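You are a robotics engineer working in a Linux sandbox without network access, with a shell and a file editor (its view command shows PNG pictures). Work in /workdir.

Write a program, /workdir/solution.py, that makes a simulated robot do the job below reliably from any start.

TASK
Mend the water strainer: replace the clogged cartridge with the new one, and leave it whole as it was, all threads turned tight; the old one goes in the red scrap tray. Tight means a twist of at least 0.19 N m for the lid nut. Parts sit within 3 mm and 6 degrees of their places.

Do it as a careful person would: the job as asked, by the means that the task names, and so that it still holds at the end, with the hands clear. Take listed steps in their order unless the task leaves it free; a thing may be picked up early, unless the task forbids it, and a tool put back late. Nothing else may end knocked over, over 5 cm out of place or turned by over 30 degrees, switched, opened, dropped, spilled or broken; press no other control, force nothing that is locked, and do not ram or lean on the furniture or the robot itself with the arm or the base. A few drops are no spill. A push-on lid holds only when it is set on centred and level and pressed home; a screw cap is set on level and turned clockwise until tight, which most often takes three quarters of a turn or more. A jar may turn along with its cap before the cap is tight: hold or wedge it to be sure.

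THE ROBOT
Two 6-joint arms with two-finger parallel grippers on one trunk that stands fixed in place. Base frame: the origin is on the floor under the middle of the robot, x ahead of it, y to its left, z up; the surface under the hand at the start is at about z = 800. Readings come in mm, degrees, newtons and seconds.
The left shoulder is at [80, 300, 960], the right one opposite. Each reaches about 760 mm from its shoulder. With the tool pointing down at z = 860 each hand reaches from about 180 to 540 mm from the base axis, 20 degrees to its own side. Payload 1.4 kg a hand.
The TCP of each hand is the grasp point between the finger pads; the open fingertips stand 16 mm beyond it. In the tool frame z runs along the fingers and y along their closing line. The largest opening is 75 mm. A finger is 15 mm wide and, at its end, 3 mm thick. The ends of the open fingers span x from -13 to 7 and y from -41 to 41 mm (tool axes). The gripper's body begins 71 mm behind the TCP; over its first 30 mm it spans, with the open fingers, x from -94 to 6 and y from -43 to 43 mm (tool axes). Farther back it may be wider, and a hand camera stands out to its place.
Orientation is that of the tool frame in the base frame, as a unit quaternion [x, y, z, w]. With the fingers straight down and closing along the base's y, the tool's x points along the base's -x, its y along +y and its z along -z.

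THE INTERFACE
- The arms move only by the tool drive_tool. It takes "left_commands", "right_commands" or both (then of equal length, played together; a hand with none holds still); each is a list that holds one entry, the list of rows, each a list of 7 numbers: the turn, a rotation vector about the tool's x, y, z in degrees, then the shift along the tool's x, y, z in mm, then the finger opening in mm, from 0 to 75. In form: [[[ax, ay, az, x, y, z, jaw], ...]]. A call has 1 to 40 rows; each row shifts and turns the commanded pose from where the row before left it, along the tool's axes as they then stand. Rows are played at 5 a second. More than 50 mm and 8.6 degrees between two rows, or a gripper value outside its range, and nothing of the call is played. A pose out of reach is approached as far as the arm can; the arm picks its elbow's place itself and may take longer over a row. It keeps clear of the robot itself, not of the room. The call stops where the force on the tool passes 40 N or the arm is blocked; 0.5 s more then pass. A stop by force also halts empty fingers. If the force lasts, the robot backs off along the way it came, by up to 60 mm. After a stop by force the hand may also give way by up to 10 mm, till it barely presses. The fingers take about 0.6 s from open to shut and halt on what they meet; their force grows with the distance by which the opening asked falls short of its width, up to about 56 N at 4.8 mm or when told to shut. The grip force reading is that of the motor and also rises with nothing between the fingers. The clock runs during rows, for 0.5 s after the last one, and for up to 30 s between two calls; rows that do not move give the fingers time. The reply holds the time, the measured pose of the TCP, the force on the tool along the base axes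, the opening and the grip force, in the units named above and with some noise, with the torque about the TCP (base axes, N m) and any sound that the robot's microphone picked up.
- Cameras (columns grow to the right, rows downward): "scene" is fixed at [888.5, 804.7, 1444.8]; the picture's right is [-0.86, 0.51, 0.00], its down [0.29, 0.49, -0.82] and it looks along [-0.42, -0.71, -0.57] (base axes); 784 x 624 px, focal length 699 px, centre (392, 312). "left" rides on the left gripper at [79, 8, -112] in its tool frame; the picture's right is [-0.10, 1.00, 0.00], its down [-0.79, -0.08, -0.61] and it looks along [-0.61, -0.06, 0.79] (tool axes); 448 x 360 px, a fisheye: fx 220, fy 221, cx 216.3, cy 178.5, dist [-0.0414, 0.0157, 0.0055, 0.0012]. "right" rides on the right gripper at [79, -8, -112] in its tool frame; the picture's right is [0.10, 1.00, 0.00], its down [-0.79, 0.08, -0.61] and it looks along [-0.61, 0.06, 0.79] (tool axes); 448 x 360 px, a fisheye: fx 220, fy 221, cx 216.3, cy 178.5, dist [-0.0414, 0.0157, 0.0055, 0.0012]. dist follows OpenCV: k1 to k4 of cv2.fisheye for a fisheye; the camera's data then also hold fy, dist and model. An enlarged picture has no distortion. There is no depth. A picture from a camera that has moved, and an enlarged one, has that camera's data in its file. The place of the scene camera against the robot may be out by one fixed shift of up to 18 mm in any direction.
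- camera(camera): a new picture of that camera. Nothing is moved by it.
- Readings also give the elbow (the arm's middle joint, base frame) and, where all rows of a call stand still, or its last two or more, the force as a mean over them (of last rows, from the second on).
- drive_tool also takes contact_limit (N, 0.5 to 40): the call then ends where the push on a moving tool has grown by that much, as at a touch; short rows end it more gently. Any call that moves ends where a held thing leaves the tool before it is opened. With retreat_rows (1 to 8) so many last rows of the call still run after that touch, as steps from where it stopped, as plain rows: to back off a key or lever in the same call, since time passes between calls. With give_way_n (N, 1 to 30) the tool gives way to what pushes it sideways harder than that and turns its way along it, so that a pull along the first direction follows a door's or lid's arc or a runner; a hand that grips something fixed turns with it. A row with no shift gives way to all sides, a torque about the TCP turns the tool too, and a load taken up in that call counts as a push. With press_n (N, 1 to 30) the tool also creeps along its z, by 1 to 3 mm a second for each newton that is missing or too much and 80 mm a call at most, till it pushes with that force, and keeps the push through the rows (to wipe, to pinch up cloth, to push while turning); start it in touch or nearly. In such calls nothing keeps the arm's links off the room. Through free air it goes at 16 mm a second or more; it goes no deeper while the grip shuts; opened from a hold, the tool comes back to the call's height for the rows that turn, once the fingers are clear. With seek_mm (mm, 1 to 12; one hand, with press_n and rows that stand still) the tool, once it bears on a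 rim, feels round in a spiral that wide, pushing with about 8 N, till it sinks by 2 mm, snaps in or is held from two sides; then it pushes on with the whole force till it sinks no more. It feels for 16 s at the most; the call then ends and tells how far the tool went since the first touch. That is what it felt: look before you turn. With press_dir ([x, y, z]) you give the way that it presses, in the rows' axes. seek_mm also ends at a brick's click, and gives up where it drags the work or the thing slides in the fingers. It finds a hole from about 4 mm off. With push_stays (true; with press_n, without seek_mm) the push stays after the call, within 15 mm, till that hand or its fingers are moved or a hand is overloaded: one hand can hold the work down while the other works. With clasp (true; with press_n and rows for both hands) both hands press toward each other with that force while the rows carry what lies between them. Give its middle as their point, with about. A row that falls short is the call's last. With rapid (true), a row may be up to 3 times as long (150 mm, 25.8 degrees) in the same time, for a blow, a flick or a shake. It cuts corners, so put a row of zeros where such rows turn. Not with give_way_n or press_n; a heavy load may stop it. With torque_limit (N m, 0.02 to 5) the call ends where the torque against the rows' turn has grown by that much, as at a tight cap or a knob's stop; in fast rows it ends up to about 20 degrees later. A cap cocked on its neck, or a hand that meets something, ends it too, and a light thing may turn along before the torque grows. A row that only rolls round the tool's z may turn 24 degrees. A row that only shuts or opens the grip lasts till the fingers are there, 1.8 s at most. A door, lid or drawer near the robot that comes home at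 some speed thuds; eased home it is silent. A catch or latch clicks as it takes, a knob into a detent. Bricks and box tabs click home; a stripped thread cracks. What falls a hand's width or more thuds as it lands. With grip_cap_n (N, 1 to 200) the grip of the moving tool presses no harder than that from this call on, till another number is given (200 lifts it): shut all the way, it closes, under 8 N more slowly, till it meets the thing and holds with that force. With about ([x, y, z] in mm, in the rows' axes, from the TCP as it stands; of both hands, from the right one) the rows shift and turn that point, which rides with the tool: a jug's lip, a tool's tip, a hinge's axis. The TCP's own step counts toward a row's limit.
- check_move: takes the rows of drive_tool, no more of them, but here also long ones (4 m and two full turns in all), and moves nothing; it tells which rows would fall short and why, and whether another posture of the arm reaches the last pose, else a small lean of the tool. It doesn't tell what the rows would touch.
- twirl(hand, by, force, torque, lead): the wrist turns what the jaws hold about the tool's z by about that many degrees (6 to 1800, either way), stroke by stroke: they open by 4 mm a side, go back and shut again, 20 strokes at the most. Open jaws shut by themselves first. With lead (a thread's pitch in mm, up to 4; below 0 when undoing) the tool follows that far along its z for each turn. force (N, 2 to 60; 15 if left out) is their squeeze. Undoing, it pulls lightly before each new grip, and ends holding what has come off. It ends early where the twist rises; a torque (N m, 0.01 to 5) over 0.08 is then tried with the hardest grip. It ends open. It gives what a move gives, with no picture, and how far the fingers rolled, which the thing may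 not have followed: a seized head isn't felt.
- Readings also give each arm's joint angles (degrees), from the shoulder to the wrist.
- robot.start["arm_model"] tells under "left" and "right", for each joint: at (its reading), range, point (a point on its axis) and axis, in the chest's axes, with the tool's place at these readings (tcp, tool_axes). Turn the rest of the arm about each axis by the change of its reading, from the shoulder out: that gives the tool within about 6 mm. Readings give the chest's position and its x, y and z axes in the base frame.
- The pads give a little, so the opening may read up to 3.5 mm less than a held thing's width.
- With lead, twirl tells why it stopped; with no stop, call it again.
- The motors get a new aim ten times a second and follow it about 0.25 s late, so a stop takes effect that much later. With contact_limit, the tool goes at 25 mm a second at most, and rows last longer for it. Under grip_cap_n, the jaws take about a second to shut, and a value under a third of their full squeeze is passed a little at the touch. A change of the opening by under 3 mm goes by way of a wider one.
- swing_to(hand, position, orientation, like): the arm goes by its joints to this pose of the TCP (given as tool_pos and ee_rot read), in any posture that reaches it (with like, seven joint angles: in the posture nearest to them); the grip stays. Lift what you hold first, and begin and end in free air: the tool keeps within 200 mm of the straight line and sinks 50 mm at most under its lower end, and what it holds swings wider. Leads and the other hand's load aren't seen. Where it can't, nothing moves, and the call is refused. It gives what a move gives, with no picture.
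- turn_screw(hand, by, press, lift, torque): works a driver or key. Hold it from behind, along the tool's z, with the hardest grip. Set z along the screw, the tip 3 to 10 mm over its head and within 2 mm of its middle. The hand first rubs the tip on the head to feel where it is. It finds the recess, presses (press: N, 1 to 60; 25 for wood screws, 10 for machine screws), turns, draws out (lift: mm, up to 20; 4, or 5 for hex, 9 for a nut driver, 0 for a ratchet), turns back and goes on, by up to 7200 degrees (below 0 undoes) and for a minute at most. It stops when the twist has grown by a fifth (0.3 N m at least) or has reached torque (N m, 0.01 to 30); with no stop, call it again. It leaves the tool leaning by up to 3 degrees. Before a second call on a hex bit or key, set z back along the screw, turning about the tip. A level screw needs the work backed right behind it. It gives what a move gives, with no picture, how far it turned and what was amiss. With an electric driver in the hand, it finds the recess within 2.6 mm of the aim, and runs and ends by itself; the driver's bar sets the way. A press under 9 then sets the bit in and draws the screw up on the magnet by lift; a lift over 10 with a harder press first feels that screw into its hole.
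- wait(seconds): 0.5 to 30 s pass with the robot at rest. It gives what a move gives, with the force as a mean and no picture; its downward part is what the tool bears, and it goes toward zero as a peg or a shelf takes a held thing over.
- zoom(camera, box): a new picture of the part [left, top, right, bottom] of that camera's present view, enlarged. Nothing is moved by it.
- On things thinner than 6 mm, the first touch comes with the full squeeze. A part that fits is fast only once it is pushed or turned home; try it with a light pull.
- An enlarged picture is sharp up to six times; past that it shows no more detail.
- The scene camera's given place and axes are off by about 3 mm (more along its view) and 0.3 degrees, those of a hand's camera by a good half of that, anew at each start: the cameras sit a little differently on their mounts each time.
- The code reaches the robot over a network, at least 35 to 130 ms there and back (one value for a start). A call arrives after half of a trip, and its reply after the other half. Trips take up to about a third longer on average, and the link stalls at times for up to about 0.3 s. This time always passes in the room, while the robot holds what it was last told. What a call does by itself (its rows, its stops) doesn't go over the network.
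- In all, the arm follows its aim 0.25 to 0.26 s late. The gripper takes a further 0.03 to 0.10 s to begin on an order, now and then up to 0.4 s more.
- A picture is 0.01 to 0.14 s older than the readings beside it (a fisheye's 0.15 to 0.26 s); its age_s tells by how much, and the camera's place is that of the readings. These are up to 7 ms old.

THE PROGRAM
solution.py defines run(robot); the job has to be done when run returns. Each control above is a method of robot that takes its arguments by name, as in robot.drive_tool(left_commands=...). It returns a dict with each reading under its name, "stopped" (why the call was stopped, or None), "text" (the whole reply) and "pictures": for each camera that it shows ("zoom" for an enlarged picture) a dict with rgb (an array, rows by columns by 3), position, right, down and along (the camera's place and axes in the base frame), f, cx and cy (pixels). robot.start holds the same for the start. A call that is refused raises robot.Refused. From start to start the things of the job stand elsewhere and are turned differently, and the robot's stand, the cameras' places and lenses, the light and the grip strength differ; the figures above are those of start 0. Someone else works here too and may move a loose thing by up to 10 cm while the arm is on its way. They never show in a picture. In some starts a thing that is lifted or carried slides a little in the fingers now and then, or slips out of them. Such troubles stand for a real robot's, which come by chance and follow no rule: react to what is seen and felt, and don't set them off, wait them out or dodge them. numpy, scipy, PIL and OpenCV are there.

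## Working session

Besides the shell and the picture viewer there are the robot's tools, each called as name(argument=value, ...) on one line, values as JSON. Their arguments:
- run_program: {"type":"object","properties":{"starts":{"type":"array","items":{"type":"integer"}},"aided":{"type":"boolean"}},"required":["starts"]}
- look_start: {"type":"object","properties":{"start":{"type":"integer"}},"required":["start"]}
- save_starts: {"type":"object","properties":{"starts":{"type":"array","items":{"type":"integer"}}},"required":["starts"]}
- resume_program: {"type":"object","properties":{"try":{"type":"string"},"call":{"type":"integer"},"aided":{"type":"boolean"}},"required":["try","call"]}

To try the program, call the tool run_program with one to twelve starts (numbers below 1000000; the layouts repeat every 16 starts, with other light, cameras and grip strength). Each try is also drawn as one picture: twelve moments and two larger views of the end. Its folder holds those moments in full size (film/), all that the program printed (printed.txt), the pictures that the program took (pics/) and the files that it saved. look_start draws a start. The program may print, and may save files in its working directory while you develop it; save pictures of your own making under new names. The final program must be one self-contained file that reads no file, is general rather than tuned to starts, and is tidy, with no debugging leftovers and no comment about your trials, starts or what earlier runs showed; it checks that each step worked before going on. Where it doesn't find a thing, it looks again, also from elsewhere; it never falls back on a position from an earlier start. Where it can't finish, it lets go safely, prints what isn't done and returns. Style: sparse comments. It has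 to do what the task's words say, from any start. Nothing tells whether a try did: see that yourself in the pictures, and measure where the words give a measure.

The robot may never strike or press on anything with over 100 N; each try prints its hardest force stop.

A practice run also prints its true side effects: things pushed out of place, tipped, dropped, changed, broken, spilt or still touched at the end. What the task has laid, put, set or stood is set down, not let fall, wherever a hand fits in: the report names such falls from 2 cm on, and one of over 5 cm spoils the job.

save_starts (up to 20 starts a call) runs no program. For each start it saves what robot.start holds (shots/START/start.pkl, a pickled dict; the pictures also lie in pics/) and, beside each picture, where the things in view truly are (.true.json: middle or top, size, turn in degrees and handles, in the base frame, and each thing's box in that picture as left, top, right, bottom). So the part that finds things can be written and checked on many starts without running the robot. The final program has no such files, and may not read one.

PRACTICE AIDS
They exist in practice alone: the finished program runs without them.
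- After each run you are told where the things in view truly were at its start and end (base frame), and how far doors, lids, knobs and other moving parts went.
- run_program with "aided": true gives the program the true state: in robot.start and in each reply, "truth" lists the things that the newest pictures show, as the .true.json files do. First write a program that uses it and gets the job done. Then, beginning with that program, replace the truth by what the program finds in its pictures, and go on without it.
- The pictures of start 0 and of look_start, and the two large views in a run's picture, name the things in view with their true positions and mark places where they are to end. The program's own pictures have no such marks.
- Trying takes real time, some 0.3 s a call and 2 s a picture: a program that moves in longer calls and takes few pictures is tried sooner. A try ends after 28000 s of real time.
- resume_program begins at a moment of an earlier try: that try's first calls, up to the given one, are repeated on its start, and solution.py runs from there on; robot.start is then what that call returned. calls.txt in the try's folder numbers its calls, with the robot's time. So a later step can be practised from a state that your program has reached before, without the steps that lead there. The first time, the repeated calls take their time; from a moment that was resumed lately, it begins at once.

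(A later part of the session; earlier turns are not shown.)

```bash
cd /workdir; ls runs | tail -15; ls runs/027* | head -30; cat src/e_x6.py; cat src/dev.py
```

```text
026_start107
026_start108
026_start109
026_start110
026_start111
027_start105
027_start48
027_start51
027_start52
027_start53
027_start54
027_start55
027_start59
027_start61
027_start62
runs/027_start105:
calls.txt
dbg
film
film.png
notes.pkl
out.txt
pics
printed.txt
solution.py

runs/027_start48:
calls.txt
dbg
film
film.png
notes.pkl
out.txt
pics
printed.txt
solution.py

runs/027_start51:
calls.txt
dbg
film
film.png
notes.pkl
out.txt
pics

def dev_steps(job, steps):
    job.forced = False
    plain = job.examine
    FAKE = os.environ.get('FAKE')
    def examine(part, T, reach, tilts):
        if FAKE and part is not job.tray and part.T is not None:
            f = Fit(T, .9, None); f.tilt = part.tilt if job.forced else {5: 0, 18: 0, 108: 90}.get(part.tilt, part.tilt); return f
        return plain(part, T, reach, [part.tilt] if job.forced else tilts)
    job.examine = examine
    if FAKE: job.holds = lambda part: True; job.check_hold = lambda: None
    def state(part): return tr('new c') if part is job.new else tr('nuts')
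    def once(f):
        def g():
            if not done: done.append(1); f()
        done = []
        return g
    def tumble(part, n):
        def f():
            job.find(part); job.forced = True; part.lay(360)
            try:
                for k in range(n + 2):
                    if part.tilt <= 360 - 90 * n: break
                    job.pick(part, ()); job.park(); part.lay(round(part.tilt / 90) * 90)
                    job.find(part); log('TUMBLED', part.tilt, state(part))
            finally:
                job.forced = False; part.upset = True
                if not job.held:
                    if FAKE and part.tilt == 270: part.T = part.T @ pose(R=yawed(180))
                    part.lay(360 - part.tilt if FAKE else 0)
        return once(f)
    def drop(part, where, lean):
        def f():
            job.fetch(part, job.stations(part)); arm = job.arm
            p = where(); job.travel(hand_pose(p, arm.heading(p), lean)); arm.rest(60, 3); arm.rest(rows=5)
            raise Trouble('let fall')
        return once(f)
    def restore(part):
        def f():
            job.fetch(part, job.stations(part)); job.park(); job.find(part); log('RESTORED', part.tilt, state(part))
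        return f
    def free(part, z):
        def f():
            T = job.free_spot(part, job.arm, job.bare); return T[:3, 3] + UP * z
        return f
    nut, new = job.nuts[0], job.new
    out = steps[:2] + [('tumble new', tumble(new, 1)), ('restore new', restore(new)), steps[2],
            ('tumble nut', tumble(nut, 2)), ('restore nut', restore(nut))]
    if not FAKE:
        out += [('drop nut on lid', drop(nut, lambda: job.on_strainer(36, 85), 10)), ('restore nut', restore(nut)),
            ('drop new', drop(new, free(new, 95), 55)), ('restore new', restore(new))]
    return out

# ---- development hooks
import pickle, os, time
np.set_printoptions(linewidth=200, suppress=True, precision=1)
_out = open('out.txt', 'w', buffering=1); _n = [0]; CALLS = [0]; TRUTH = {}; NOW = [0]
def log(*a): print('[%d|%.0f]' % (CALLS[0], NOW[0]), *a, file=_out)
def shot(tag, view, *fits):
    im = view.rgb.copy()
    cs, _ = cv2.findContours(view.mask, cv2.RETR_LIST, cv2.CHAIN_APPROX_SIMPLE); cv2.drawContours(im, cs, -1, (0, 255, 255), 1)
    for f in fits:
        for u, h in zip(f.u, f.hits):
            if np.abs(u).max() < 3000: cv2.circle(im, (int(u[0] * 16 - 8), int(u[1] * 16 - 8)), 9, (0, 255, 0) if h > .4 else (255, 0, 0), -1, cv2.LINE_AA, 4)
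    cv2.putText(im, '%d %s ' % (CALLS[0], tag) + ' '.join('%.2f' % f.score for f in fits), (5, 18), 0, .6, (255, 255, 0), 2)
    os.makedirs('dbg', exist_ok=True); _n[0] += 1
    cv2.imwrite('dbg/%03d_%d_%s.jpg' % (_n[0], CALLS[0], tag), im[..., ::-1], [cv2.IMWRITE_JPEG_QUALITY, 92])
    d = {k: v for k, v in view.__dict__.items() if k != 'layers'}
    pickle.dump((d, [f.T for f in fits], dict(TRUTH)), open('dbg/%03d_%d_%s.pkl' % (_n[0], CALLS[0], tag), 'wb'))
class Spy:
    def __init__(s, robot): s._r = robot; s.start = robot.start; s.Refused = robot.Refused; s.note(robot.start)
    def note(s, r):
        NOW[0] = r.get('t', NOW[0])
        if 'truth' in r:
            nuts = [o for o in r['truth'] if o['name'] == 'lid nut']
            TRUTH.update({o['name']: o for o in r['truth']}); TRUTH['nuts'] = nuts
    def __getattr__(s, name):
        def call(**k):
            r = getattr(s._r, name)(**k); CALLS[0] += 1; s.note(r)
            for l in r.get('text', '').split('\n'):
                if any(w in l for w in ('sound', 'thud', 'crack', 'click')): log('SOUND', l[:150])
            return r
        return call
def tr(*names):
    out = []
    for n in names:
        for o in (TRUTH.get('nuts', []) if n == 'nuts' else [TRUTH[k] for k in TRUTH if n in k and k != 'nuts' and 'centre' in TRUTH[k]]):
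            out.append('%s %s y%d t%d' % (o['name'][-8:], [int(v) for v in o['centre']], o.get('yaw', 0), o.get('tilt', 0)))
    return ' | '.join(out)
import traceback
def tb(): return ' < '.join('%s:%d' % (f.name, f.lineno) for f in traceback.extract_tb(__import__('sys').exc_info()[2])[:0:-1])
def nut_truth(job, nut):
    c = job.seat(nut)[:3, 3]; n = TRUTH.get('nuts')
    if not n: return ''
    o = min(n, key=lambda o: np.hypot(*(o['centre'][:2] - c[:2]))); return '%s y%d t%d' % ([int(v) for v in o['centre']], o['yaw'], o['tilt'])
def barepic(job, bare, T, part):
    im = np.dstack([bare * 120] * 3).astype(np.uint8)
    im[distance_from(job.strainer.T, (100, 26)) <= 0] = (0, 200, 255)
    for o in job.parts:
        if o.T is not None: im[distance_from(o.T, o.size) <= 0] = (255, 255, 255)
    im[distance_from(T, part.size) <= 0] = (0, 255, 0)
    os.makedirs('dbg', exist_ok=True); _n[0] += 1; cv2.imwrite('dbg/%03d_%d_map.jpg' % (_n[0], CALLS[0]), im[::-1, ::-1])
_notes = open('notes.pkl', 'wb')
def note(arm, q0, aims, t0, options):
    who = [f.name for f in traceback.extract_stack()[-6:-2]]
    pickle.dump(dict(call=CALLS[0], t0=t0, t=NOW[0], side=arm.side, q0=q0, aims=np.array(aims), q=arm.q, force=arm.force, torque=arm.torque, width=arm.width, jaw=arm.jaw, options=options, who=who, up=arm.lag[1].copy(), down=arm.lag[-1].copy(), joints=arm.reply[arm.side + '_joint angles'], read=arm.read), _notes); _notes.flush()
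```

```bash
cd /workdir; awk -F'[|\\]]' '$2>=480 && $2<=600' runs/027_start61/out.txt | cut -c1-200 | grep -v "nudge\|sight" | head -70; cat t28.py; cat t17.py
```

```text
[360|481] grasp a nut 24.1 [0.5 0.  0.3]
[361|483] spot a nut [267.5  52.5] -121 44
[363|487] spot a nut [267.5  52.5] -121 44
[364|487]    held a nut 0.87 [ 0.2  1.3 -0.4  0.5  0.1  0. ] tilt 0.6 24.0 1
[368|496] set [265.7  51.6 801.9] [267.5  52.5 800. ] [-1.2 -2.4  5.6]
[373|501]    examine a nut 0 0.70 [-0.6  0.4  4.3  0.7 -0.1  0. ] [265.   52.  804.3] 60
[373|501] RESTORED 0 lid nut [500, 126, 858] y-120 t0 | lid nut [269, 56, 808] y-167 t0
[373|501] ===== drop nut on lid
[373|501] choose left 10 17.2 4
[375|506] pick a nut 0 10 -30
[377|510]    examine a nut 0 0.74 [ 3.4 -3.   2.9 -0.3 -0.   0. ] [268.4  49.  802.9] 60
[379|512]    examine a nut 0 0.68 [ 0.5 -1.   2.  -0.3  0.   0. ] [268.9  48.  802. ] 60
[381|514]    examine a nut 0 0.67 [ 0.  -0.6  1.5 -0.2  0.   0. ] [268.9  47.4 801.5] 60
[381|514]    settle [-0.1 -1.5 -0.9]
[382|515] grasp a nut 23.6 [-1.1  1.2  0.2]
[386|523] TROUBLE Trouble('let fall') f:1885 < g:1864
[386|523] LOST a nut [459.3  34.4 880. ] lid nut [471, 33, 863] y163 t90 | lid nut [500, 126, 858] y-120 t0 | lid nut [471, 33, 863] y163 t90
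[389|524] seek 0.85 [470.1  64.3 799.9] -120.8 0.6 ner body [472, 77, 830] y-120 t0
[389|524] ===== restore nut
[389|524] choose left 10 17.2 4
[389|524] pick a nut 0 10 0
[391|527]    examine a nut 90 0.14 0.19 0.18 [15.8 12.4  0.6 -0.   0.  -8.6] [475.1  46.8 800.6] -42 lid nut [471, 33, 863] y163 t90 | lid nut [500, 126, 858] y-120 t0 | lid nut [471, 33, 863] y163 t9
[393|527]    examine a nut 0 0.38 0.40 0.27 [  7.9 -10.6   2.4  -0.1   0.1   0. ] [492.9  -5.6 802.4] -0 lid nut [471, 33, 863] y163 t90 | lid nut [500, 126, 858] y-120 t0 | lid nut [471, 33, 863] y16
[394|527]    examine a nut 180 0.14 0.15 0.16 [ 1.6 -6.3 -0.1  0.1  0.   0. ] [424.1  26.2 799.9] 0 lid nut [471, 33, 863] y163 t90 | lid nut [500, 126, 858] y-120 t0 | lid nut [471, 33, 863] y163 t90
[395|527]    examine a nut 90 0.23 0.25 0.23 [  2.1  -8.9   0.4  -0.1   0.  -27.5] [414.6 -81.4 800.4] -27 lid nut [471, 33, 863] y163 t90 | lid nut [500, 126, 858] y-120 t0 | lid nut [471, 33, 863] y
[396|527]    examine a nut 180 0.26 0.30 0.35 [-5.1 -1.7  0.1 -0.2  0.3 -0. ] [539.9 118.3 800.1] -0 lid nut [471, 33, 863] y163 t90 | lid nut [500, 126, 858] y-120 t0 | lid nut [471, 33, 863] y163 t9
[397|527]    examine a nut 0 0.26 0.24 0.22 [-6.   1.4 -0.2  0.2  0.2 -0. ] [431.5 -21.1 799.8] 0 lid nut [471, 33, 863] y163 t90 | lid nut [500, 126, 858] y-120 t0 | lid nut [471, 33, 863] y163 t90
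[398|527]    examine a nut 90 0.18 0.25 0.18 [ 0.5 -1.3  0.1  0.1  0.1 27.3] [475.5 118.7 800.1] 27 lid nut [471, 33, 863] y163 t90 | lid nut [500, 126, 858] y-120 t0 | lid nut [471, 33, 863] y163 t90
[399|527]    examine a nut 180 0.32 0.34 0.37 [ 8.4 -4.5 -1.8  0.1 -0.1  0. ] [463.4  30.5 848.2] -0 lid nut [471, 33, 863] y163 t90 | lid nut [500, 126, 858] y-120 t0 | lid nut [471, 33, 863] y163 t9
[400|535]    SLOW 12 7.9 [ 51.3  -6.9 108.3  61.6  99.4  34.2]
[403|535]    examine a nut 90 0.28 0.44 0.21 [  2.8  -5.3   1.3  -0.2   0.1 -23.9] [530.3  -2.8 801.3] -24 lid nut [471, 33, 863] y163 t90 | lid nut [500, 126, 858] y-120 t0 | lid nut [471, 33, 863] y
[404|535]    examine a nut 90 0.28 0.36 0.33 [  5.9  -6.9   0.9   0.1  -0.  -15.9] [460.9 -21.9 800.9] -16 lid nut [471, 33, 863] y163 t90 | lid nut [500, 126, 858] y-120 t0 | lid nut [471, 33, 863] y
[405|535]    examine a nut 90 0.19 0.27 0.16 [11.1 -9.4  1.1 -0.   0.  13.2] [446.1  75.6 801.1] 13 lid nut [471, 33, 863] y163 t90 | lid nut [500, 126, 858] y-120 t0 | lid nut [471, 33, 863] y163 t90
[406|535]    examine a nut 90 0.19 0.30 0.16 [ 10.7 -16.9   0.8   0.1   0.   -8. ] [323.2   8.1 800.8] -8 lid nut [471, 33, 863] y163 t90 | lid nut [500, 126, 858] y-120 t0 | lid nut [471, 33, 863] y1
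[407|535]    examine a nut 90 0.27 0.31 0.25 [16.4 10.5  1.   0.1  0.   0.3] [541.4 -77.  801. ] 0 lid nut [471, 33, 863] y163 t90 | lid nut [500, 126, 858] y-120 t0 | lid nut [471, 33, 863] y163 t90
[408|535]    examine a nut 90 0.10 0.22 0.11 [ 7.5  1.   0.7 -0.   0.   1.8] [427.5  46.  800.7] 2 lid nut [471, 33, 863] y163 t90 | lid nut [500, 126, 858] y-120 t0 | lid nut [471, 33, 863] y163 t90
[409|535]    examine a nut 90 0.32 0.57 0.35 [  8.9  -7.1   4.3  -0.3   0.1 -19.8] [458.9  20.4 854.3] -20 lid nut [471, 33, 863] y163 t90 | lid nut [500, 126, 858] y-120 t0 | lid nut [471, 33, 863] y
[409|535] FOUND a nut 90 [458.9  20.4 854.3] -20 lid nut [471, 33, 863] y163 t90 | lid nut [500, 126, 858] y-120 t0 | lid nut [471, 33, 863] y163 t90
[409|535] choose right 20 15.6 3
[410|542]    SLOW 9 7.0 [ -1.7 -22.  115.6  75.6  90.1   4.9]
[410|542] pick a nut 90 20 31
[412|546]    examine a nut 90 0.40 0.70 0.44 [ 6.7 -5.3 -3.4 -0.3  0.1  1. ] [465.6  15.1 850.8] -19 lid nut [471, 33, 863] y163 t90 | lid nut [500, 126, 858] y-120 t0 | lid nut [471, 33, 863] y163 t9
[414|548]    examine a nut 90 0.42 0.73 0.44 [ 0.6  0.6 -1.7 -0.4  0.1 -0.2] [466.2  15.7 849.1] -19 lid nut [471, 33, 863] y163 t90 | lid nut [500, 126, 858] y-120 t0 | lid nut [471, 33, 863] y163 t9
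[416|551]    examine a nut 90 0.70 [ 0.   1.2 -0.1 -0.2  0.1 -0.3] [466.3  16.9 849.1] -19
[416|551]    settle [-0.5  2.4 -9.1]
[422|561]    examine a nut 90 0.75 [-0.5 -1.3  0.2 -0.2  0.1  0. ] [465.8  15.6 849.3] -19
[422|561]    settle [-4.  -2.6 -9.2]
[427|569]    examine a nut 90 0.70 [ 0.6 -0.3  0.8  0.  -0.   0.1] [466.4  15.3 850.1] -19
[427|569]    settle [-2.1 -2.5  0.9]
[429|570]    examine a nut 90 0.70 [-0.1  0.   0.3  0.  -0.  -0.1] [466.3  15.3 850.4] -19
[429|570]    settle [-2.  -2.3  0.8]
[431|572]    examine a nut 90 0.70 [ 0.2  0.1  0.4  0.  -0.   0. ] [466.5  15.4 850.8] -19
[431|572]    settle [-2.  -2.4  0.9]
[433|574]    examine a nut 90 0.70 [-0.1 -0.1 -0.1  0.  -0.  -0.1] [466.4  15.3 850.6] -19
[433|574]    settle [-2.  -2.5  0.9]
[436|577]    examine a nut 90 0.65 [ 0.5  0.5 -0.  -0.1  0.  -0.4] [466.9  15.8 850.6] -20
[436|577]    settle [1.9 2.9 2.1]
[438|579]    examine a nut 90 0.65 [-0.4 -0.  -0.9 -0.1  0.   0.3] [466.5  15.7 849.7] -19
[438|579]    settle [1.7 2.  1.7]
[439|580] grasp a nut 23.5 [-4.8 -1.2 -0.2]
[440|582] spot a nut 90 [ 362.5 -440. ] 0 True
[442|586] spot a nut 90 [ 362.5 -440. ] 0 True
[443|589] STOP stopped in row 13 (right hand): the held thing left the tool; the commanded pose is now the measured one t: 589.3
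[443|589] TROUBLE Trouble('a move was stopped') play:693 < drive:707 < move:719 < set_down:1450 < park:1518 < fetch:1412 < f:1889
[443|589] LOST a nut [ 363.9 -440.5  799.6] lid nut [402, -427, 810] y132 t45 | lid nut [500, 126, 858] y-120 t0 | lid nut [402, -427, 810] y132 t45
[450|597] seek 0.92 [473.2  71.4 797.1] -120.6 0.6 ner body [472, 77, 830] y-120 t0
[450|597] choose right 15 17.5 4
[450|597] pick a nut 0 15 0
import sys,glob,pickle
last=None
for f in sorted(glob.glob('runs/%s/dbg/*.pkl'%sys.argv[1])):
    d,_,T=pickle.load(open(f,'rb'))
    o=T.get(sys.argv[2])
    if o is not None:
        s=(list(o['centre']),o['yaw'])
        if s!=last: print(f.split('/')[-1],s); last=s
import sys,numpy as np
from tools import notes
np.set_printoptions(linewidth=220,suppress=True,precision=2)
a,b=int(sys.argv[2]),int(sys.argv[3])
for n in notes(sys.argv[1]):
    if a<=n['call']<=b: print(n['call'],n['who'][-2:],'q',n['q'][1:4],'dq',n['q']-n['q0'],'aim-q',(n['aims'][-1]-n['q'])[:4],'F',n['force'],'up',n['up'][1:3].round(1),'dn',n['down'][1:3].round(1))
```

View /workdir/runs/027_start61/film.png

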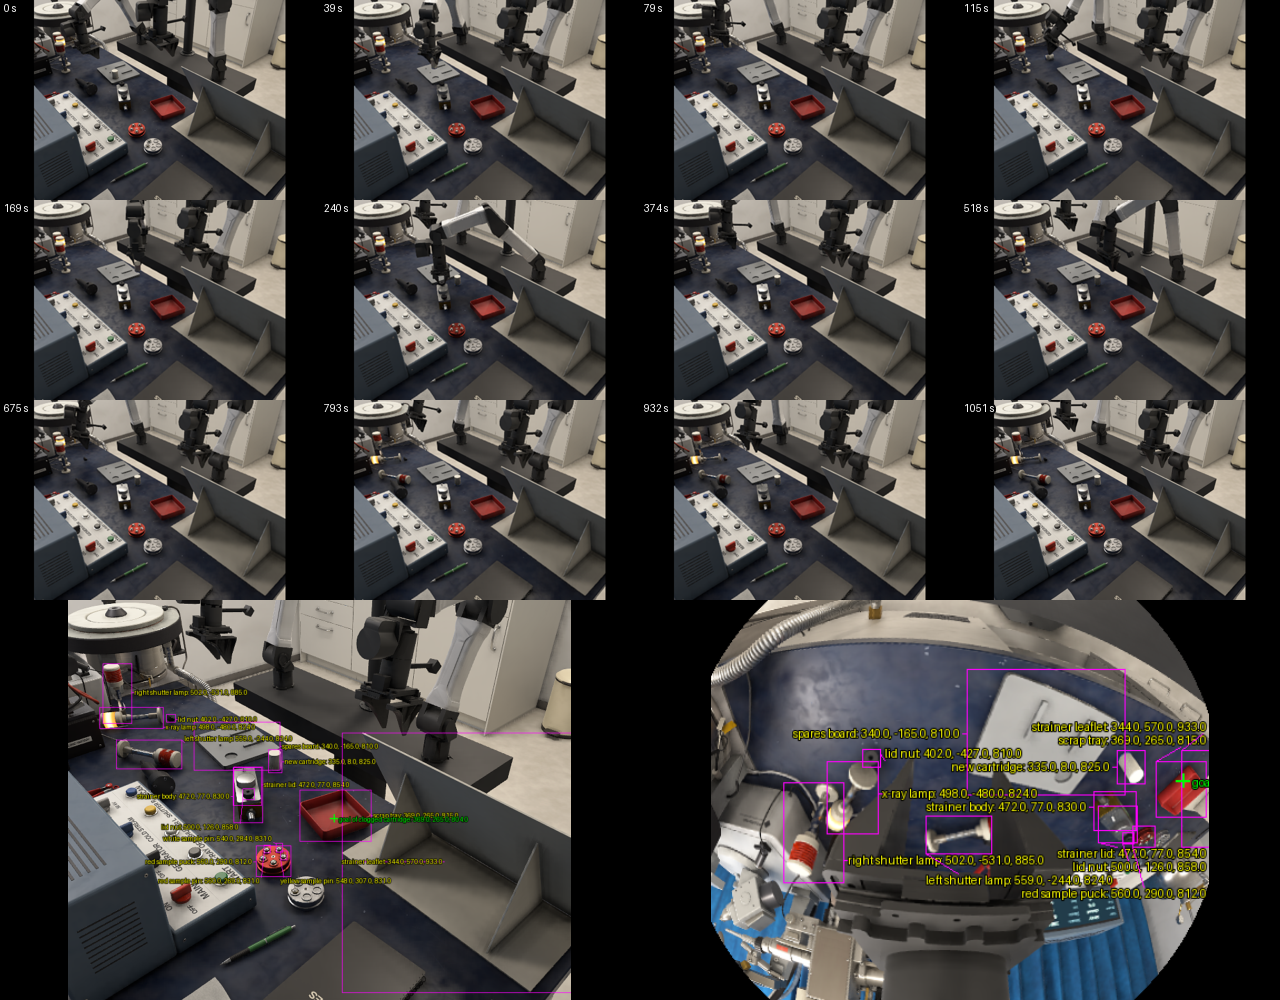

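```bash
cd /workdir; python3 t28.py 027_start61 'x-ray lamp' | head; python3 t28.py 027_start61 'left shutter lamp' | head; awk -F'[][|]' '$2>=530 && $2<=600' runs/027_start61/out.txt | cut -c1-130 | grep -v "nudge\|sight" | grep -v "examine a nut [0-9]* 0.[0-3]" | head -50
```

```text
001_4_over.pkl ([514.0, -450.0, 885.0], -90.0)
295_557_ex.pkl ([530.0, -430.0, 824.0], -127.0)
311_575_s.pkl ([496.0, -484.0, 824.0], 60.0)
379_654_ex.pkl ([496.0, -483.0, 824.0], 60.0)
545_846_ex.pkl ([498.0, -480.0, 824.0], 60.0)
001_4_over.pkl ([552.0, -373.0, 885.0], -90.0)
303_566_s.pkl ([559.0, -244.0, 824.0], 29.0)
[534|663]    SLOW 7 5.7 [ 38.6  12.4  94.5  56.4 100.4  32.8]
[542|663] TROUBLE Trouble('a nut is not to be seen') find:1219 < pick:1383 < fetch:1409 < f:1889
[543|668]    SLOW 2 5.1 [ 38.5  12.4  94.6  56.2 100.3  32.6]
[545|668] seek 0.90 [471.1  65.2 799.6] -120.7 0.8 ner body [472, 77, 830] y-120 t0
[545|668] choose right 15 17.5 4
[546|672] pick a nut 0 15 0
[555|675]    examine a nut 90 0.44 0.57 0.28 [  8.  -10.1   0.3   0.1   0.  -12.7] [ 543.  -480.1  800.3] -13 lid nut [402, -427, 
[555|675] FOUND a nut 90 [ 543.  -480.1  800.3] -13 lid nut [402, -427, 810] y132 t45 | lid nut [500, 126, 858] y-120 t0 | lid nut
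[555|675] choose right 15 5.3 3
[555|675] pick a nut 90 15 -82
[556|683]    SLOW 16 8.0 [-17.9  57.7  35.   80.9 104.7  84. ]
[557|683]    MOVING [-0.1  0.1 -1. ] [  -1.    -0.3   -0.2   79.1   -7.8 -112.4]
[558|683]    MOVING [-0.3  0.1 -1.3] [  -1.    -0.3   -0.2   79.1   -7.8 -112.4]
[559|683]    MOVING [-0.3  0.1 -1.3] [  -1.    -0.3   -0.2   79.1   -7.8 -112.4]
[560|683]    MOVING [-0.3  0.  -1.3] [  -1.    -0.3   -0.2   79.1   -7.8 -112.4]
[561|683]    MOVING [-0.4  0.  -1.3] [  -1.    -0.3   -0.2   79.1   -7.8 -112.4]
[562|683]    MOVING [-0.4  0.  -1.3] [  -1.    -0.3   -0.2   79.1   -7.8 -112.4]
[562|683]    examine a nut 90 0.40 0.42 0.36 [-8.3 -3.3  1.1 -0.1 -0.  -0.1] [ 159.2 -588.3  801.1] -0 lid nut [402, -427, 810] y1
[563|683]    MOVING [-0.4 -0.1 -1.3] [  -1.    -0.3   -0.2   79.1   -7.7 -112.4]
[564|683]    MOVING [-1.1  0.1 -1.7] [  -1.    -0.3   -0.2   79.1   -7.7 -112.4]
[565|692]    SLOW 22 9.2 [ 48.2  -7.7 109.1  58.9 101.5  35.7]
[574|698]    SLOW 9 6.2 [ 10.8 -24.  120.8  59.4  92.4   9.8]
[583|705]    SLOW 13 6.9 [59.1 16.3 85.  57.2 98.4 26.7]
[593|712]    SLOW 10 6.8 [ 28.7   5.7 101.9  49.1  93.7  12.7]
```

```bash
cd /workdir; cat src/a_geom.py; sed -n 1,448p src/b_vision.py
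```

```text
import cv2
import numpy as np
from scipy.ndimage import map_coordinates
from scipy.spatial.transform import Rotation

TABLE = 800.0
UP = np.array([0, 0, 1.0])


class Trouble(Exception):
    """A step that could not be done."""


# ---------------------------------------------------------------- geometry

def rot(v):
    return cv2.Rodrigues(np.radians(np.asarray(v, float)))[0]


def rotvec(R):
    return Rotation.from_matrix(R).as_rotvec(degrees=True)


def yawed(angle):
    return rot([0, 0, angle])


def yaw_of(R):
    return np.degrees(np.arctan2(R[1, 0], R[0, 0]))


def tilt_of(R):
    return np.degrees(np.arccos(np.clip(R[2, 2], -1, 1)))


def wrap(angle, period=360):
    return (angle + period / 2) % period - period / 2


def pose(p=(0, 0, 0), R=np.eye(3)):
    T = np.eye(4)
    T[:3, :3], T[:3, 3] = R, p
    return T


def upright(point, yaw=0):
    """The pose of a thing that stands on the bench below the point."""
    return pose([point[0], point[1], TABLE], yawed(yaw))


def carry(T, points):
    return np.asarray(points, float) @ T[:3, :3].T + T[:3, 3]


def shifted(T, d):
    return pose(T[:3, 3] + d, T[:3, :3])


def raised(T, dz):
    return shifted(T, UP * dz)


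def gap(A, B):
    """The shift and turn, in base axes, that take pose A to pose B."""
    return np.r_[B[:3, 3] - A[:3, 3], rotvec(B[:3, :3] @ A[:3, :3].T)]


def line(A, B, step=20.0, turn=6.0):
    d = gap(A, B)
    n = int(max(1, np.ceil(np.linalg.norm(d[:3]) / step), np.ceil(np.linalg.norm(d[3:]) / turn)))
    return [pose(A[:3, 3] + d[:3] * k / n, rot(d[3:] * k / n) @ A[:3, :3]) for k in range(1, n + 1)]


PINCH = np.array([0, 0, 10.0])


def hand_pose(point, yaw, lean):
    """Fingers down at `point`, their tips leaning toward the heading `yaw`."""
    R = yawed(yaw) @ rot([0, -lean, 0]) @ np.diag([-1.0, 1, -1])
    return pose(np.asarray(point, float) - R @ PINCH, R)


inv = np.linalg.inv


class Chain:
    """The six moving joints of one arm."""
    MOVING = [0, 1, 3, 4, 5, 6]

    def __init__(self, start, side):
        model = start['arm_model'][side]
        chest = pose(start['chest position'], np.array(start['chest axes']).T)
        self.q0 = np.array(model['at'])[self.MOVING]
        self.low, self.high = np.array(model['range'])[self.MOVING].T
        self.points = carry(chest, np.array(model['point'])[self.MOVING])
        axes = np.array(model['axis'])[self.MOVING] @ chest[:3, :3].T
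        self.axes = axes / np.linalg.norm(axes, axis=1)[:, None]
        tool = Rotation.from_matrix(chest[:3, :3] @ np.array(model['tool_axes']).T).as_matrix()
        self.tool = pose(carry(chest, model['tcp']), tool)

    def forward(self, q, jacobian=False):
        R, t, axes, points = np.eye(3), np.zeros(3), [], []
        for axis, point, angle in zip(self.axes, self.points, q - self.q0):
            axes.append(R @ axis)
            points.append(R @ point + t)
            R = R @ rot(axis * angle)
            t = points[-1] - R @ point
        T = pose(t, R) @ self.tool
        if not jacobian:
            return T
        return T, np.vstack([np.radians(np.cross(axes, T[:3, 3] - points)).T, np.transpose(axes)])

    def inverse(self, T, q):
        for _ in range(30):
            now, J = self.forward(q, True)
            e = gap(now, T)
            if np.abs(e).max() < .01:
                return q
            d = np.linalg.solve(J.T @ J + 1e-3 * np.eye(6), J.T @ e)
            q = q + d * min(1, 25 / np.abs(d).max())
            q[2] = max(q[2], 13.0)
        return None


# ---------------------------------------------------------------- pictures

LIGHT, BRASS, RED, BLUE, BROWN = range(5)
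CELL = 2.5
GRID = np.dstack(np.meshgrid(np.arange(150, 660, CELL), np.arange(-640, 520, CELL), indexing='ij'))


class View:
    """One picture with its camera; `fix` takes the read frame to the estimated true one."""

    def __init__(self, data, fix=np.eye(4)):
        self.rgb = data['rgb']
        self.eye = carry(fix, data['position'])
        self.axes = np.array([data['right'], data['down'], data['along']]) @ fix[:3, :3].T
        self.f = np.array([data['f'], data.get('fy', data['f'])])
        self.centre = np.array([data['cx'], data['cy']])
        self.dist = data.get('dist')
        self.mask = np.zeros(self.rgb.shape[:2], np.uint8)
        r, g, b = np.moveaxis(cv2.GaussianBlur(self.rgb.astype(np.float32), (0, 0), .7), -1, 0)
        total = r + g + b + 45
        hue = (g - b) / np.maximum(r - b, 1)
        brown = np.clip(1.6 - np.abs(hue - .39) / .13, 0, 1) * np.clip(((r - b) / total - .04) / .06, 0, 1)
        self.layers = [np.log(total), 3 * (r + .5 * g - 1.5 * b) / total,
                       1.5 * (2 * r - g - b) / total, 3 * (b - r) / total, .6 * brown]

    def project(self, points):
        c = (np.asarray(points, float) - self.eye) @ self.axes.T
        if self.dist is None:
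            return self.centre + self.f * c[..., :2] / np.maximum(c[..., 2:], 1)
        r = np.linalg.norm(c[..., :2], axis=-1, keepdims=True) + 1e-9
        t = np.arctan2(r, c[..., 2:])
        t = t * (1 + sum(k * t ** (2 * i + 2) for i, k in enumerate(self.dist)))
        return self.centre + self.f * c[..., :2] * t / r

    def scale(self, points):
        """Pixels to a millimetre at these points."""
        d = np.asarray(points) - self.eye
        return self.f[0] / np.maximum(d @ self.axes[2] if self.dist is None else np.linalg.norm(d, axis=-1), 30)

    def shows(self, u):
        h, w = self.mask.shape
        x, y = np.clip(u[..., 0], 0, w - 1).astype(int), np.clip(u[..., 1], 0, h - 1).astype(int)
        inside = self.dist is None or np.linalg.norm(u - self.centre, axis=-1) < .93 * self.f[0]
        return (x > 2) & (y > 2) & (x < w - 3) & (y < h - 3) & inside & (self.mask[y, x] == 0)

    def cover(self, points):
        u = np.clip(self.project(points), -5e3, 5e3)
        cv2.fillConvexPoly(self.mask, cv2.convexHull(np.int32(u)), 1)

    def cover_fingers(self, T, jaw):
        sections = [(17, (-7, 5), (-1.5, 4)), (-20, (-25, 8), (-1.5, 14)), (-60, (-70, 9), (-1.5, 34))]
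        for s in (-1, 1):
            self.cover(carry(T, [[x, s * (jaw / 2 + y), z] for z, xs, ys in sections for x in xs for y in ys]))
        self.cover(carry(T, [[x, y, z] for x in (-90, -40, 8) for y in (-72, -36, 0, 36, 72) for z in (-62, -150)]))

    def plan(self, height):
        """The colour layers laid out over the bench at this height, and which cells are in sight."""
        u = self.project(np.dstack([GRID, np.full(GRID.shape[:2], TABLE + height)]))
        return [sample(layer, u) for layer in self.layers], self.shows(u)

    def colour(self, points):
        u = self.project(points)
        u = u[self.shows(u)]
        return np.array([np.median(sample(layer, u)) if len(u) else np.nan for layer in self.layers])


def sample(layer, u):
    return map_coordinates(layer, [u[..., 1] - .5, u[..., 0] - .5], order=1, mode='nearest')


# ---------------------------------------------------------------- shapes and their edges
# A solid is an upright prism: middle x, y, half sizes, corner radius, foot and top.

def disc(x, r, z0, z1):
    return (x, 0, r, r, r, z0, z1)


def outline(solid, z, step):
    x, y, hx, hy, r = solid[:5]
    points, normals = [], []
    for k, (sx, sy) in enumerate([(1, 1), (-1, 1), (-1, -1), (1, -1)]):
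        corner = np.array([x + sx * (hx - r), y + sy * (hy - r)])
        n = max(2, int(r * np.pi / 2 / step))
        a = (k + (np.arange(n) + .5) / n) * np.pi / 2
        normals.append(np.c_[np.cos(a), np.sin(a)])
        points.append(corner + r * normals[-1])
        out = np.array([np.cos((k + 1) * np.pi / 2), np.sin((k + 1) * np.pi / 2)])
        length = 2 * ((hy if k % 2 else hx) - r)
        n = int(length / step)
        normals.append(np.tile(out, (n, 1)))
        points.append(corner + r * out + np.outer((np.arange(n) + .5) / max(n, 1) * length, [-out[1], out[0]]))
    points, normals = np.vstack(points), np.vstack(normals)
    return np.c_[points, np.full(len(points), z)], np.c_[normals, np.zeros(len(points))]


def hidden(points, eye, solids):
    d = eye - points
    d /= np.linalg.norm(d, axis=1)[:, None]
    Q = points[:, None] + d[:, None] * np.r_[1:12:1.0, 12:110:2.5][None, :, None]
    out = np.zeros(len(points), bool)
    for x, y, hx, hy, r, z0, z1 in solids:
        ax = np.maximum(np.abs(Q[..., 0] - x) - hx + r, 0)
        ay = np.maximum(np.abs(Q[..., 1] - y) - hy + r, 0)
        out |= ((np.hypot(ax, ay) < r - .05) & (Q[..., 2] > z0 + .05) & (Q[..., 2] < z1 - .05)).any(1)
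    return out


class Edges:
    """Edge samples seen from `eye`: place, way out, way along, colour layer, and whether the inside is higher."""

    def __init__(self, eye, solids):
        self.eye, self.solids, self.rows = eye, list(solids), []

    def add(self, points, out, along, layer, sign):
        n = len(points)
        self.rows.append(np.c_[points, np.broadcast_to(out, (n, 3)), np.broadcast_to(along, (n, 3)),
                               np.full(n, layer), np.full(n, sign)])

    def rim(self, solid, z, layer, sign, side='all', out=None, step=2.0):
        P, N = outline(solid, z, step)
        facing = ((self.eye - P) * N).sum(1) / np.linalg.norm(self.eye - P, axis=1)
        k = {'all': facing > -2, 'near': facing > .06, 'far': facing < -.02}[side]
        self.add(P[k], N[k] if out is None else out, np.cross(UP, N[k]), layer, sign)

    def flanks(self, solid, layer, sign, step=2.0):
        P, N = outline(solid, solid[5], .3 if solid[2] < 30 else 1)
        facing = ((self.eye - P) * N).sum(1)
        z = np.arange(solid[5] + step / 2, solid[6], step)
        for i in np.nonzero(facing * np.roll(facing, -1) < 0)[0]:
            self.add(np.c_[np.tile(P[i, :2], (len(z), 1)), z], N[i], UP, layer, sign)

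    def end(self, solid, way, layer, sign, step=2.0):
        """The part of the outline that the solid's top (way 1) or foot (way -1) makes."""
        z = solid[6] if way > 0 else solid[5]
        if (self.eye[2] - z) * way > 0:
            self.rim(solid, z, layer, sign, 'far', step=step)
        else:
            self.rim(solid, z, layer, sign, 'near', way * UP, step)

    def silhouette(self, solid, layer, sign, step=2.0):
        for way in (1, -1):
            self.end(solid, way, layer, sign, step)
        self.flanks(solid, layer, sign, step)

    def visible(self):
        E = np.vstack(self.rows)
        return E[~hidden(E[:, :3] + .15 * E[:, 3:6], self.eye, self.solids)]


STUD_X, STUD_TOP, WELL_FLOOR, BODY_TOP, LID_TOP = 56.0, 61.0, 8.0, 42.0, 50.0
BODY = (0, 0, 70, 25.9, 6, .6, BODY_TOP)
BARBS = [(s * 85, 0, 16, 10, 1, 11, 31) for s in (-1, 1)]


def lid_solids(z):
    return [(0, 0, 70, 26.1, 6, z, z + 7.8), disc(0, 22, z + 7.8, z + 24)]


def knurl(x, z):
    return disc(x, 12.2, z + 5.1, z + 15.05)


def strainer_shape(lid, tight, loose):
    """The body, with the lid if it is on and tight nuts at these x; loose nuts only hide what is behind them."""
    def edges(eye):
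        e = Edges(eye, [BODY] + BARBS + [disc(x, 13.5, 54, 72) for x in loose])
        e.rim(BODY, BODY[5], BRASS, 1, 'near', -UP)
        e.flanks(BODY, BRASS, 1)
        if lid:
            e.solids += lid_solids(BODY_TOP)
            e.rim(BODY, BODY_TOP - .1, BRASS, 1, 'near', UP)
            e.rim(e.solids[-2], e.solids[-2][6], LIGHT, 1)
        else:
            e.solids += [disc(0, 16.5, BODY_TOP, 59)]
            e.rim(BODY, BODY_TOP - .2, BRASS, 1, 'far')
            e.rim(BODY, BODY_TOP - .3, LIGHT, 1, 'near')
            for s in (-1, 1):
                e.flanks(disc(s * STUD_X, 2.95, 50, 59), BRASS, -1, 1)
        for x in tight:
            e.solids.append(knurl(x, LID_TOP))
            e.silhouette(e.solids[-1], LIGHT, -1, 1.5)
        return e.visible()
    return edges


def lid_shape(eye):
    e = Edges(eye, lid_solids(0))
    e.rim(e.solids[0], 7.8, LIGHT, 1)
    for s in (-1, 1):
        e.rim(disc(s * STUD_X, 3.7, 0, 8), 7.9, LIGHT, -1, step=.7)
    e.flanks(e.solids[1], LIGHT, 0)
    return e.visible()


def nut_shape(eye):
    slope = (eye[2] - 10.5) / np.hypot(*eye[:2])
    way = 1 if slope > 0 else -1
    grip, neck = knurl(0, .45 - .45 * way), disc(0, 6, 0, 5)
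    e = Edges(eye, [grip, neck])
    e.silhouette(grip, LIGHT, -1, 1)
    if abs(slope) > .25:
        e.rim(grip, 10.5 + 4.55 * way, LIGHT, 1, 'near', step=1)
        e.rim(disc(0, 11.2, 0, 16), 10.5 + 5.5 * way, LIGHT, -1, 'near', step=1)
    if abs(slope) > .5:
        e.rim(disc(0, 3.2, 0, 16), 15.06 if way > 0 else -.05, LIGHT, -1, step=.6)
    else:
        e.end(neck, -1, LIGHT, -1, .6)
        e.flanks(neck, LIGHT, -1, .6)
    return e.visible()


def new_shape(eye):
    ring, pleats, cap = disc(0, 15.9, .6, 3), disc(0, 15.45, 3, 47), disc(0, 15.9, 47, 49.7)
    e = Edges(eye, [pleats, cap])
    e.end(cap, 1, LIGHT, 1, .8)
    e.flanks(pleats, LIGHT, 0, 1.5)
    e.rim(disc(0, 15.3, 3, 47) if eye[2] > 3 else ring, 3.7, BLUE, -1, 'near', -UP, 1.5)
    e.end(ring, -1, BLUE, 1, 1.5)
    return e.visible()


def old_shape(eye):
    e = Edges(eye, [disc(0, 15.6, .5, 49.7)])
    e.silhouette(e.solids[0], BROWN, 1, 1.2)
    return e.visible()


def tray_shape(eye):
    e = Edges(eye, [(0, 0, 60, 60, 9, .5, 29.5)])
    e.silhouette(e.solids[0], RED, 1)
    return e.visible()


def posed(shape, T):
    """The shape set at the pose T."""
    def edges(eye):
        E = shape(carry(inv(T), eye))
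        return np.c_[carry(T, E[:, :3]), E[:, 3:6] @ T[:3, :3].T, E[:, 6:9] @ T[:3, :3].T, E[:, 9:]]
    return edges


def corners(T, size, margin=0):
    hx, hy = size[0] + margin, size[1] + margin
    return carry(T, [[x, y, z] for x in (-hx, hx) for y in (-hy, hy) for z in (0, size[2])])


# ---------------------------------------------------------------- fitting a shape to a picture

def in_picture(view, E, T):
    P = carry(T, E[:, :3])
    u = view.project(P)
    along = view.project(P + .1 * E[:, 6:9] @ T[:3, :3].T) - u
    n = np.c_[along[:, 1], -along[:, 0]] / (np.linalg.norm(along, axis=1)[:, None] + 1e-9)
    out = view.project(P + .1 * E[:, 3:6] @ T[:3, :3].T) - u
    return P, u, n * np.sign((out * n).sum(1))[:, None]


def signed(values, sign):
    """Edge response with the expected polarity; sign 0 takes either."""
    return np.where(sign == 0, np.abs(values), values * sign)


def candidates(view, shape, T, reach, turns=(0,), lifts=(0,), step=2.5, keep=3):
    """The best poses on a grid round T, by the agreement of edge directions."""
    blur = max(1.0, .6 * step * view.scale(T[:3, 3]))
    fields = []
    for layer in view.layers:
        gy, gx = np.gradient(layer)
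        fields.append(cv2.GaussianBlur(np.dstack([gx, gy]) / (np.hypot(gx, gy) + .05)[..., None], (0, 0), blur) * blur)
    fields = np.array(fields)
    h, w = view.mask.shape
    g = step * np.arange(-int(reach / step), int(reach / step) + 1)
    shifts = np.array([[x, y, 0] for x in g for y in g])
    found = []
    for turn in turns:
        turned = pose(T[:3, 3], yawed(turn) @ T[:3, :3])
        E = shape(carry(inv(turned), view.eye))
        E = E[::1 + len(E) // 200]
        for dz in lifts:
            P, _, n = in_picture(view, E, raised(turned, dz))
            U = view.project(P[None] + shifts[:, None])
            G = fields[E[:, 9].astype(int), np.clip(U[..., 1], 0, h - 1).astype(int), np.clip(U[..., 0], 0, w - 1).astype(int)]
            score = (np.clip(signed(-(G * n).sum(-1), E[:, 10]), -.3, .8) * view.shows(U)).mean(1)
            found += [(score[i], shifted(turned, shifts[i] + UP * dz)) for i in np.argsort(-score)[:keep]]
    return [T for _, T in sorted(found, key=lambda f: -f[0])[:keep]]


class Fit:
    def __init__(self, T, score, spread):
        self.T, self.score, self.spread = T, score, spread


def refine(view, shape, T, prior, sigma, widths=(3, 2, 1.5, 1, .7, .5, .4, .4)):
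    """Pulls the shape's edges onto the picture's; sigma says how far it may stray from the prior."""
    stiffness = 1 / np.array(sigma, float) ** 2
    for k, width in enumerate(widths):
        if k % 3 == 0:
            E = shape(carry(inv(T), view.eye))
        P, u, n = in_picture(view, E, T)
        px = view.scale(P)
        w = np.maximum(width * px, 1.2)
        offsets = np.linspace(-2, 2, 33) * w[:, None]
        U = u[:, None] + offsets[..., None] * n[:, None]
        g = np.zeros(offsets.shape)
        for layer in set(E[:, 9].astype(int)):
            m = E[:, 9] == layer
            half = .75 * n[m, None]
            g[m] = sample(view.layers[layer], U[m] - half) - sample(view.layers[layer], U[m] + half)
        g = np.maximum(signed(g, E[:, 10:11]), 0)
        best = np.arange(len(g)), (g ** 2 * np.exp(-.5 * (offsets / w[:, None]) ** 2)).argmax(1)
        peak = g ** 3 * (np.abs(offsets - offsets[best][:, None]) <= np.maximum(1.5, w / 4)[:, None]) + 1e-12
        d = (peak * offsets).sum(1) / peak.sum(1)
        shown = view.shows(u)
        trust = shown * g[best] ** 2 / (g[best] ** 2 + .06 ** 2)
        moves = [np.broadcast_to(a, P.shape) for a in np.eye(3)] + [np.radians(np.cross(a, P - T[:3, 3])) for a in np.eye(3)]
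        J = np.array([((view.project(P + .1 * m) - u) * n).sum(1) * 10 for m in moves]).T
        pull, x = gap(T, prior), np.zeros(6)
        for _ in range(4):
            weight = trust / (1 + ((d - J @ x) / (.6 * w)) ** 2) / (3 * w) ** 2
            spread = inv(J.T @ (J * weight[:, None]) + np.diag(stiffness))
            x = spread @ (J.T @ (weight * d) + stiffness * pull)
        T = pose(T[:3, 3] + x[:3], rot(x[3:]) @ T[:3, :3])
    hits = trust * np.exp(-.5 * ((d - J @ x) / np.maximum(.5 * px, 1)) ** 2)
    fit = Fit(T, hits.sum() / max(shown.sum(), .4 * len(shown), 1), spread)
    fit.__dict__.update(u=u, hits=hits, res=(d - J @ x) / px, E=E, J=J, px=px, n=n, P=P, weight=weight)  # DEV
    return fit


def locate(view, shape, T, sigma, reach, turns=(0,), lifts=(0,), step=2.5):
    starts = candidates(view, shape, T, reach, turns, lifts, step) + [T]
    return max((refine(view, shape, S, T, sigma) for S in starts), key=lambda fit: fit.score)


# ---------------------------------------------------------------- searching the bench

def patches(mask, least):
    """Middles of the mask's connected patches of at least so many square millimetres, largest first."""
    mask = cv2.morphologyEx(mask.astype(np.uint8), cv2.MORPH_CLOSE, np.ones((5, 5)))
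    n, labels = cv2.connectedComponents(mask)
    cells = sorted((GRID[labels == k] for k in range(1, n)), key=len, reverse=True)
    return [c.mean(0) for c in cells if len(c) * CELL ** 2 >= least]


def brass_patches(view):
    layers, shown = view.plan(22)
    return patches(shown & (layers[BRASS] > .45) & (layers[RED] < .75 * layers[BRASS]), 500)


def red_patches(view):
    layers, shown = view.plan(20)
    return patches(shown & (layers[RED] > .75) & (layers[RED] > .8 * layers[BRASS]), 3000)


def round_tops(view, last, height, radius, layer, sign, keep=6):
    """Places where a level disc of this radius stands out at this height; the best and those near `last` first."""
    layers, shown = view.plan(height)
    slopes = np.gradient(cv2.GaussianBlur(layers[layer], (0, 0), .7))
    n = int(radius / CELL) + 3
    d = np.mgrid[-n:n + 1, -n:n + 1] * CELL
    r = np.hypot(*d) + 1e-6
    ring = np.exp(-.5 * ((r - radius) / 2.0) ** 2)
    score = sum(cv2.filter2D(g * shown / (np.hypot(*slopes) + .06), -1, -sign * ring * way / r / ring.sum())
                for g, way in zip(slopes, d))
    peaks = (score == cv2.dilate(score, np.ones((11, 11)))) & (score > .15)
    way = 0 if last is None else np.clip(distance_from(last, (0, 0), GRID[peaks]), 50, 250)
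    return list(GRID[peaks][np.argsort(.0015 * way - score[peaks])][:keep])


def steepness(layer):
    return cv2.morphologyEx(layer, cv2.MORPH_GRADIENT, np.ones((3, 3)))


def bare_bench(view):
    """Cells that show the bench's own dark blue, or its paler sheen, which runs on from that without an edge."""
    layers, shown = view.plan(0)
    light, blue = (cv2.medianBlur(layers[k], 5) for k in (LIGHT, BLUE))
    middle = shown & (np.abs(GRID[..., 0] - 400) < 150)
    if middle.sum() < 1000:
        return np.zeros_like(shown)
    bench = middle & (blue >= np.percentile(blue[middle], 75) - .13)
    hue, shade = np.median(blue[bench]), np.median(light[bench])
    bright = shown & (light > shade + .8) & (layers[RED] < .4)
    grey = np.clip(np.median(blue[bright]) if bright.any() else 0, hue - .36, hue - .24)
    blueness = (blue - grey) / (hue - grey)
    bare = shown & (blueness > .55) & (light < shade + .6)
    sheen = shown & (blueness > .22) & (light > shade - .1) & (steepness(light) < .25) & (steepness(blue) < .15)
    n, labels = cv2.connectedComponents(cv2.erode(np.uint8(sheen), np.ones((3, 3))), connectivity=4)
    joined = np.bincount(labels[bare], minlength=n)[labels] > 100
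    return bare | (cv2.dilate(np.uint8(joined & (labels > 0)), np.ones((3, 3))) > 0)


def near_edge(bare):
    """The row of cells at which the bench begins."""
    rows = bare.sum(1)
    return np.argmax(rows > .4 * rows.max())


def in_the_way(view, cells):
    """Those of the cells that show a thing, which has sharp edges, rather than the bench or its sheen."""
    layers, shown = view.plan(0)
    square = np.ones((5, 5))
    light, blue = (steepness(cv2.medianBlur(layers[k], 3)) for k in (LIGHT, BLUE))
    edged = cv2.dilate(np.uint8(cells & shown & ((light > .45) | (blue > .25))), square)
    return cv2.morphologyEx(edged & (cells & shown & ~bare_bench(view)), cv2.MORPH_OPEN, square[:4, :4]) > 0


def inside(mask):
    """How far each cell lies from the nearest one outside the mask."""
    return cv2.distanceTransform(mask.astype(np.uint8), cv2.DIST_L2, 5) * CELL


def at_cells(layer, points):
    """The values that a map of the bench has under these points."""
    cells = np.clip((points - GRID[0, 0]) / CELL, 0, np.array(layer.shape) - 1).astype(int)
    return layer[cells[..., 0], cells[..., 1]]


def distance_from(T, size, points=GRID):
    """How far points on the bench lie from a thing's footprint."""
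    return np.linalg.norm(np.maximum(np.abs((points - T[:2, 3]) @ yawed(yaw_of(T))[:2, :2]) - size[:2], 0), axis=-1)


def nut_guesses(view, last, level):
    return [raised(upright(p), level) for p in round_tops(view, last, level + 15, 12, LIGHT, -1)]


def cartridge_guesses(layer):
    def guesses(view, last, level):
        standing = round_tops(view, last, level + 50.5, 16, layer, 1, 4)
        lying = round_tops(view, last, level + 16, 19, layer, 1, 0 if last is None else 4)
        return [raised(upright(p), level) for p in standing + lying]
    return guesses


def tray_guesses(view, last, level):
    return [upright(p) for p in red_patches(view)]


def lid_guesses(view, last, level):
    T = upright(last[:3, 3], yaw_of(last))
    if not level:
        return candidates(view, lid_shape, T, 125, range(-90, 90, 12), step=5)
    tilts = [(0, 0, 0), (20, 0, 0), (-20, 0, 0), (0, 15, 0), (0, -15, 0)]
    fits = [locate(view, lid_shape, raised(T, level) @ pose(R=rot(tilt)), (40, 40, 20, 12, 12, 20), 52, range(-30, 31, 10),
                   (-18, 0, 18), 4) for tilt in tilts]
    return [fit.T for fit in sorted(fits, key=lambda fit: -fit.score)[:2]]
```

```bash
cd /workdir; for r in 014 015 016 017 018 019 020 021 022 023 024 026; do n=$(ls -d runs/${r}_* 2>/dev/null | wc -l); echo "run $r: $n tries; $(grep -l 'dev_steps(job, steps): return\|return steps' runs/${r}_*/solution.py 2>/dev/null | wc -l) normal"; grep -H "LOST" runs/${r}_*/out.txt 2>/dev/null | cut -c1-170 | head -8; done; grep -l "left the tool" runs/026*/calls.txt runs/024*/calls.txt; head -5 runs/026_start100/calls.txt
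```

```text
run 014: 5 tries; 5 normal
run 015: 2 tries; 0 normal
run 016: 12 tries; 12 normal
run 017: 12 tries; 0 normal
run 018: 2 tries; 0 normal
run 019: 1 tries; 0 normal
run 020: 1 tries; 0 normal
run 021: 1 tries; 0 normal
run 022: 12 tries; 0 normal
run 023: 6 tries; 0 normal
run 024: 12 tries; 0 normal
run 026: 12 tries; 0 normal
1 1.8 s drive_tool
2 3.0 s drive_tool
3 5.8 s drive_tool
4 5.9 s camera
5 6.0 s zoomgrep: runs/024*/calls.txt: No such file or directory
```

```bash
cd /workdir; ls runs | cut -c1-3 | uniq -c | tr '\n' ' '; for d in runs/022_start* runs/024_start* runs/026_start*; do echo "$d: $(ls $d | tr '\n' ' ')"; done | sed -n '1p;13p;25p'; for d in runs/026_start*; do echo -n "$(tail -1 $d/calls.txt | cut -d' ' -f1-2) | "; done; grep -c -v "s drive_tool$\|s zoom$\|s camera$" runs/026*/calls.txt | tr '\n' ' '
```

```text
      1 002       3 004       1 005       1 006       1 007       1 008       3 009       3 010       2 011      10 012       8 013       5 014       2 015      12 016      12 017       2 018       1 019       1 020       1 021      12 022       6 023      12 024       8 025      12 026      10 027 runs/022_start11: dbg 
runs/024_start35: dbg 
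runs/026_start100: calls.txt film film.png pics printed.txt solution.py 
442 712.8 | 403 679.0 | 442 700.4 | 469 737.3 | 420 679.5 | 326 473.8 | 404 687.5 | 506 781.3 | 527 792.4 | 442 700.9 | 466 722.6 | 407 662.3 | runs/026_start100/calls.txt:0 runs/026_start101/calls.txt:1 runs/026_start102/calls.txt:0 runs/026_start103/calls.txt:0 runs/026_start104/calls.txt:0 runs/026_start105/calls.txt:0 runs/026_start106/calls.txt:0 runs/026_start107/calls.txt:0 runs/026_start108/calls.txt:1 runs/026_start109/calls.txt:0 runs/026_start110/calls.txt:0 runs/026_start111/calls.txt:0 
```

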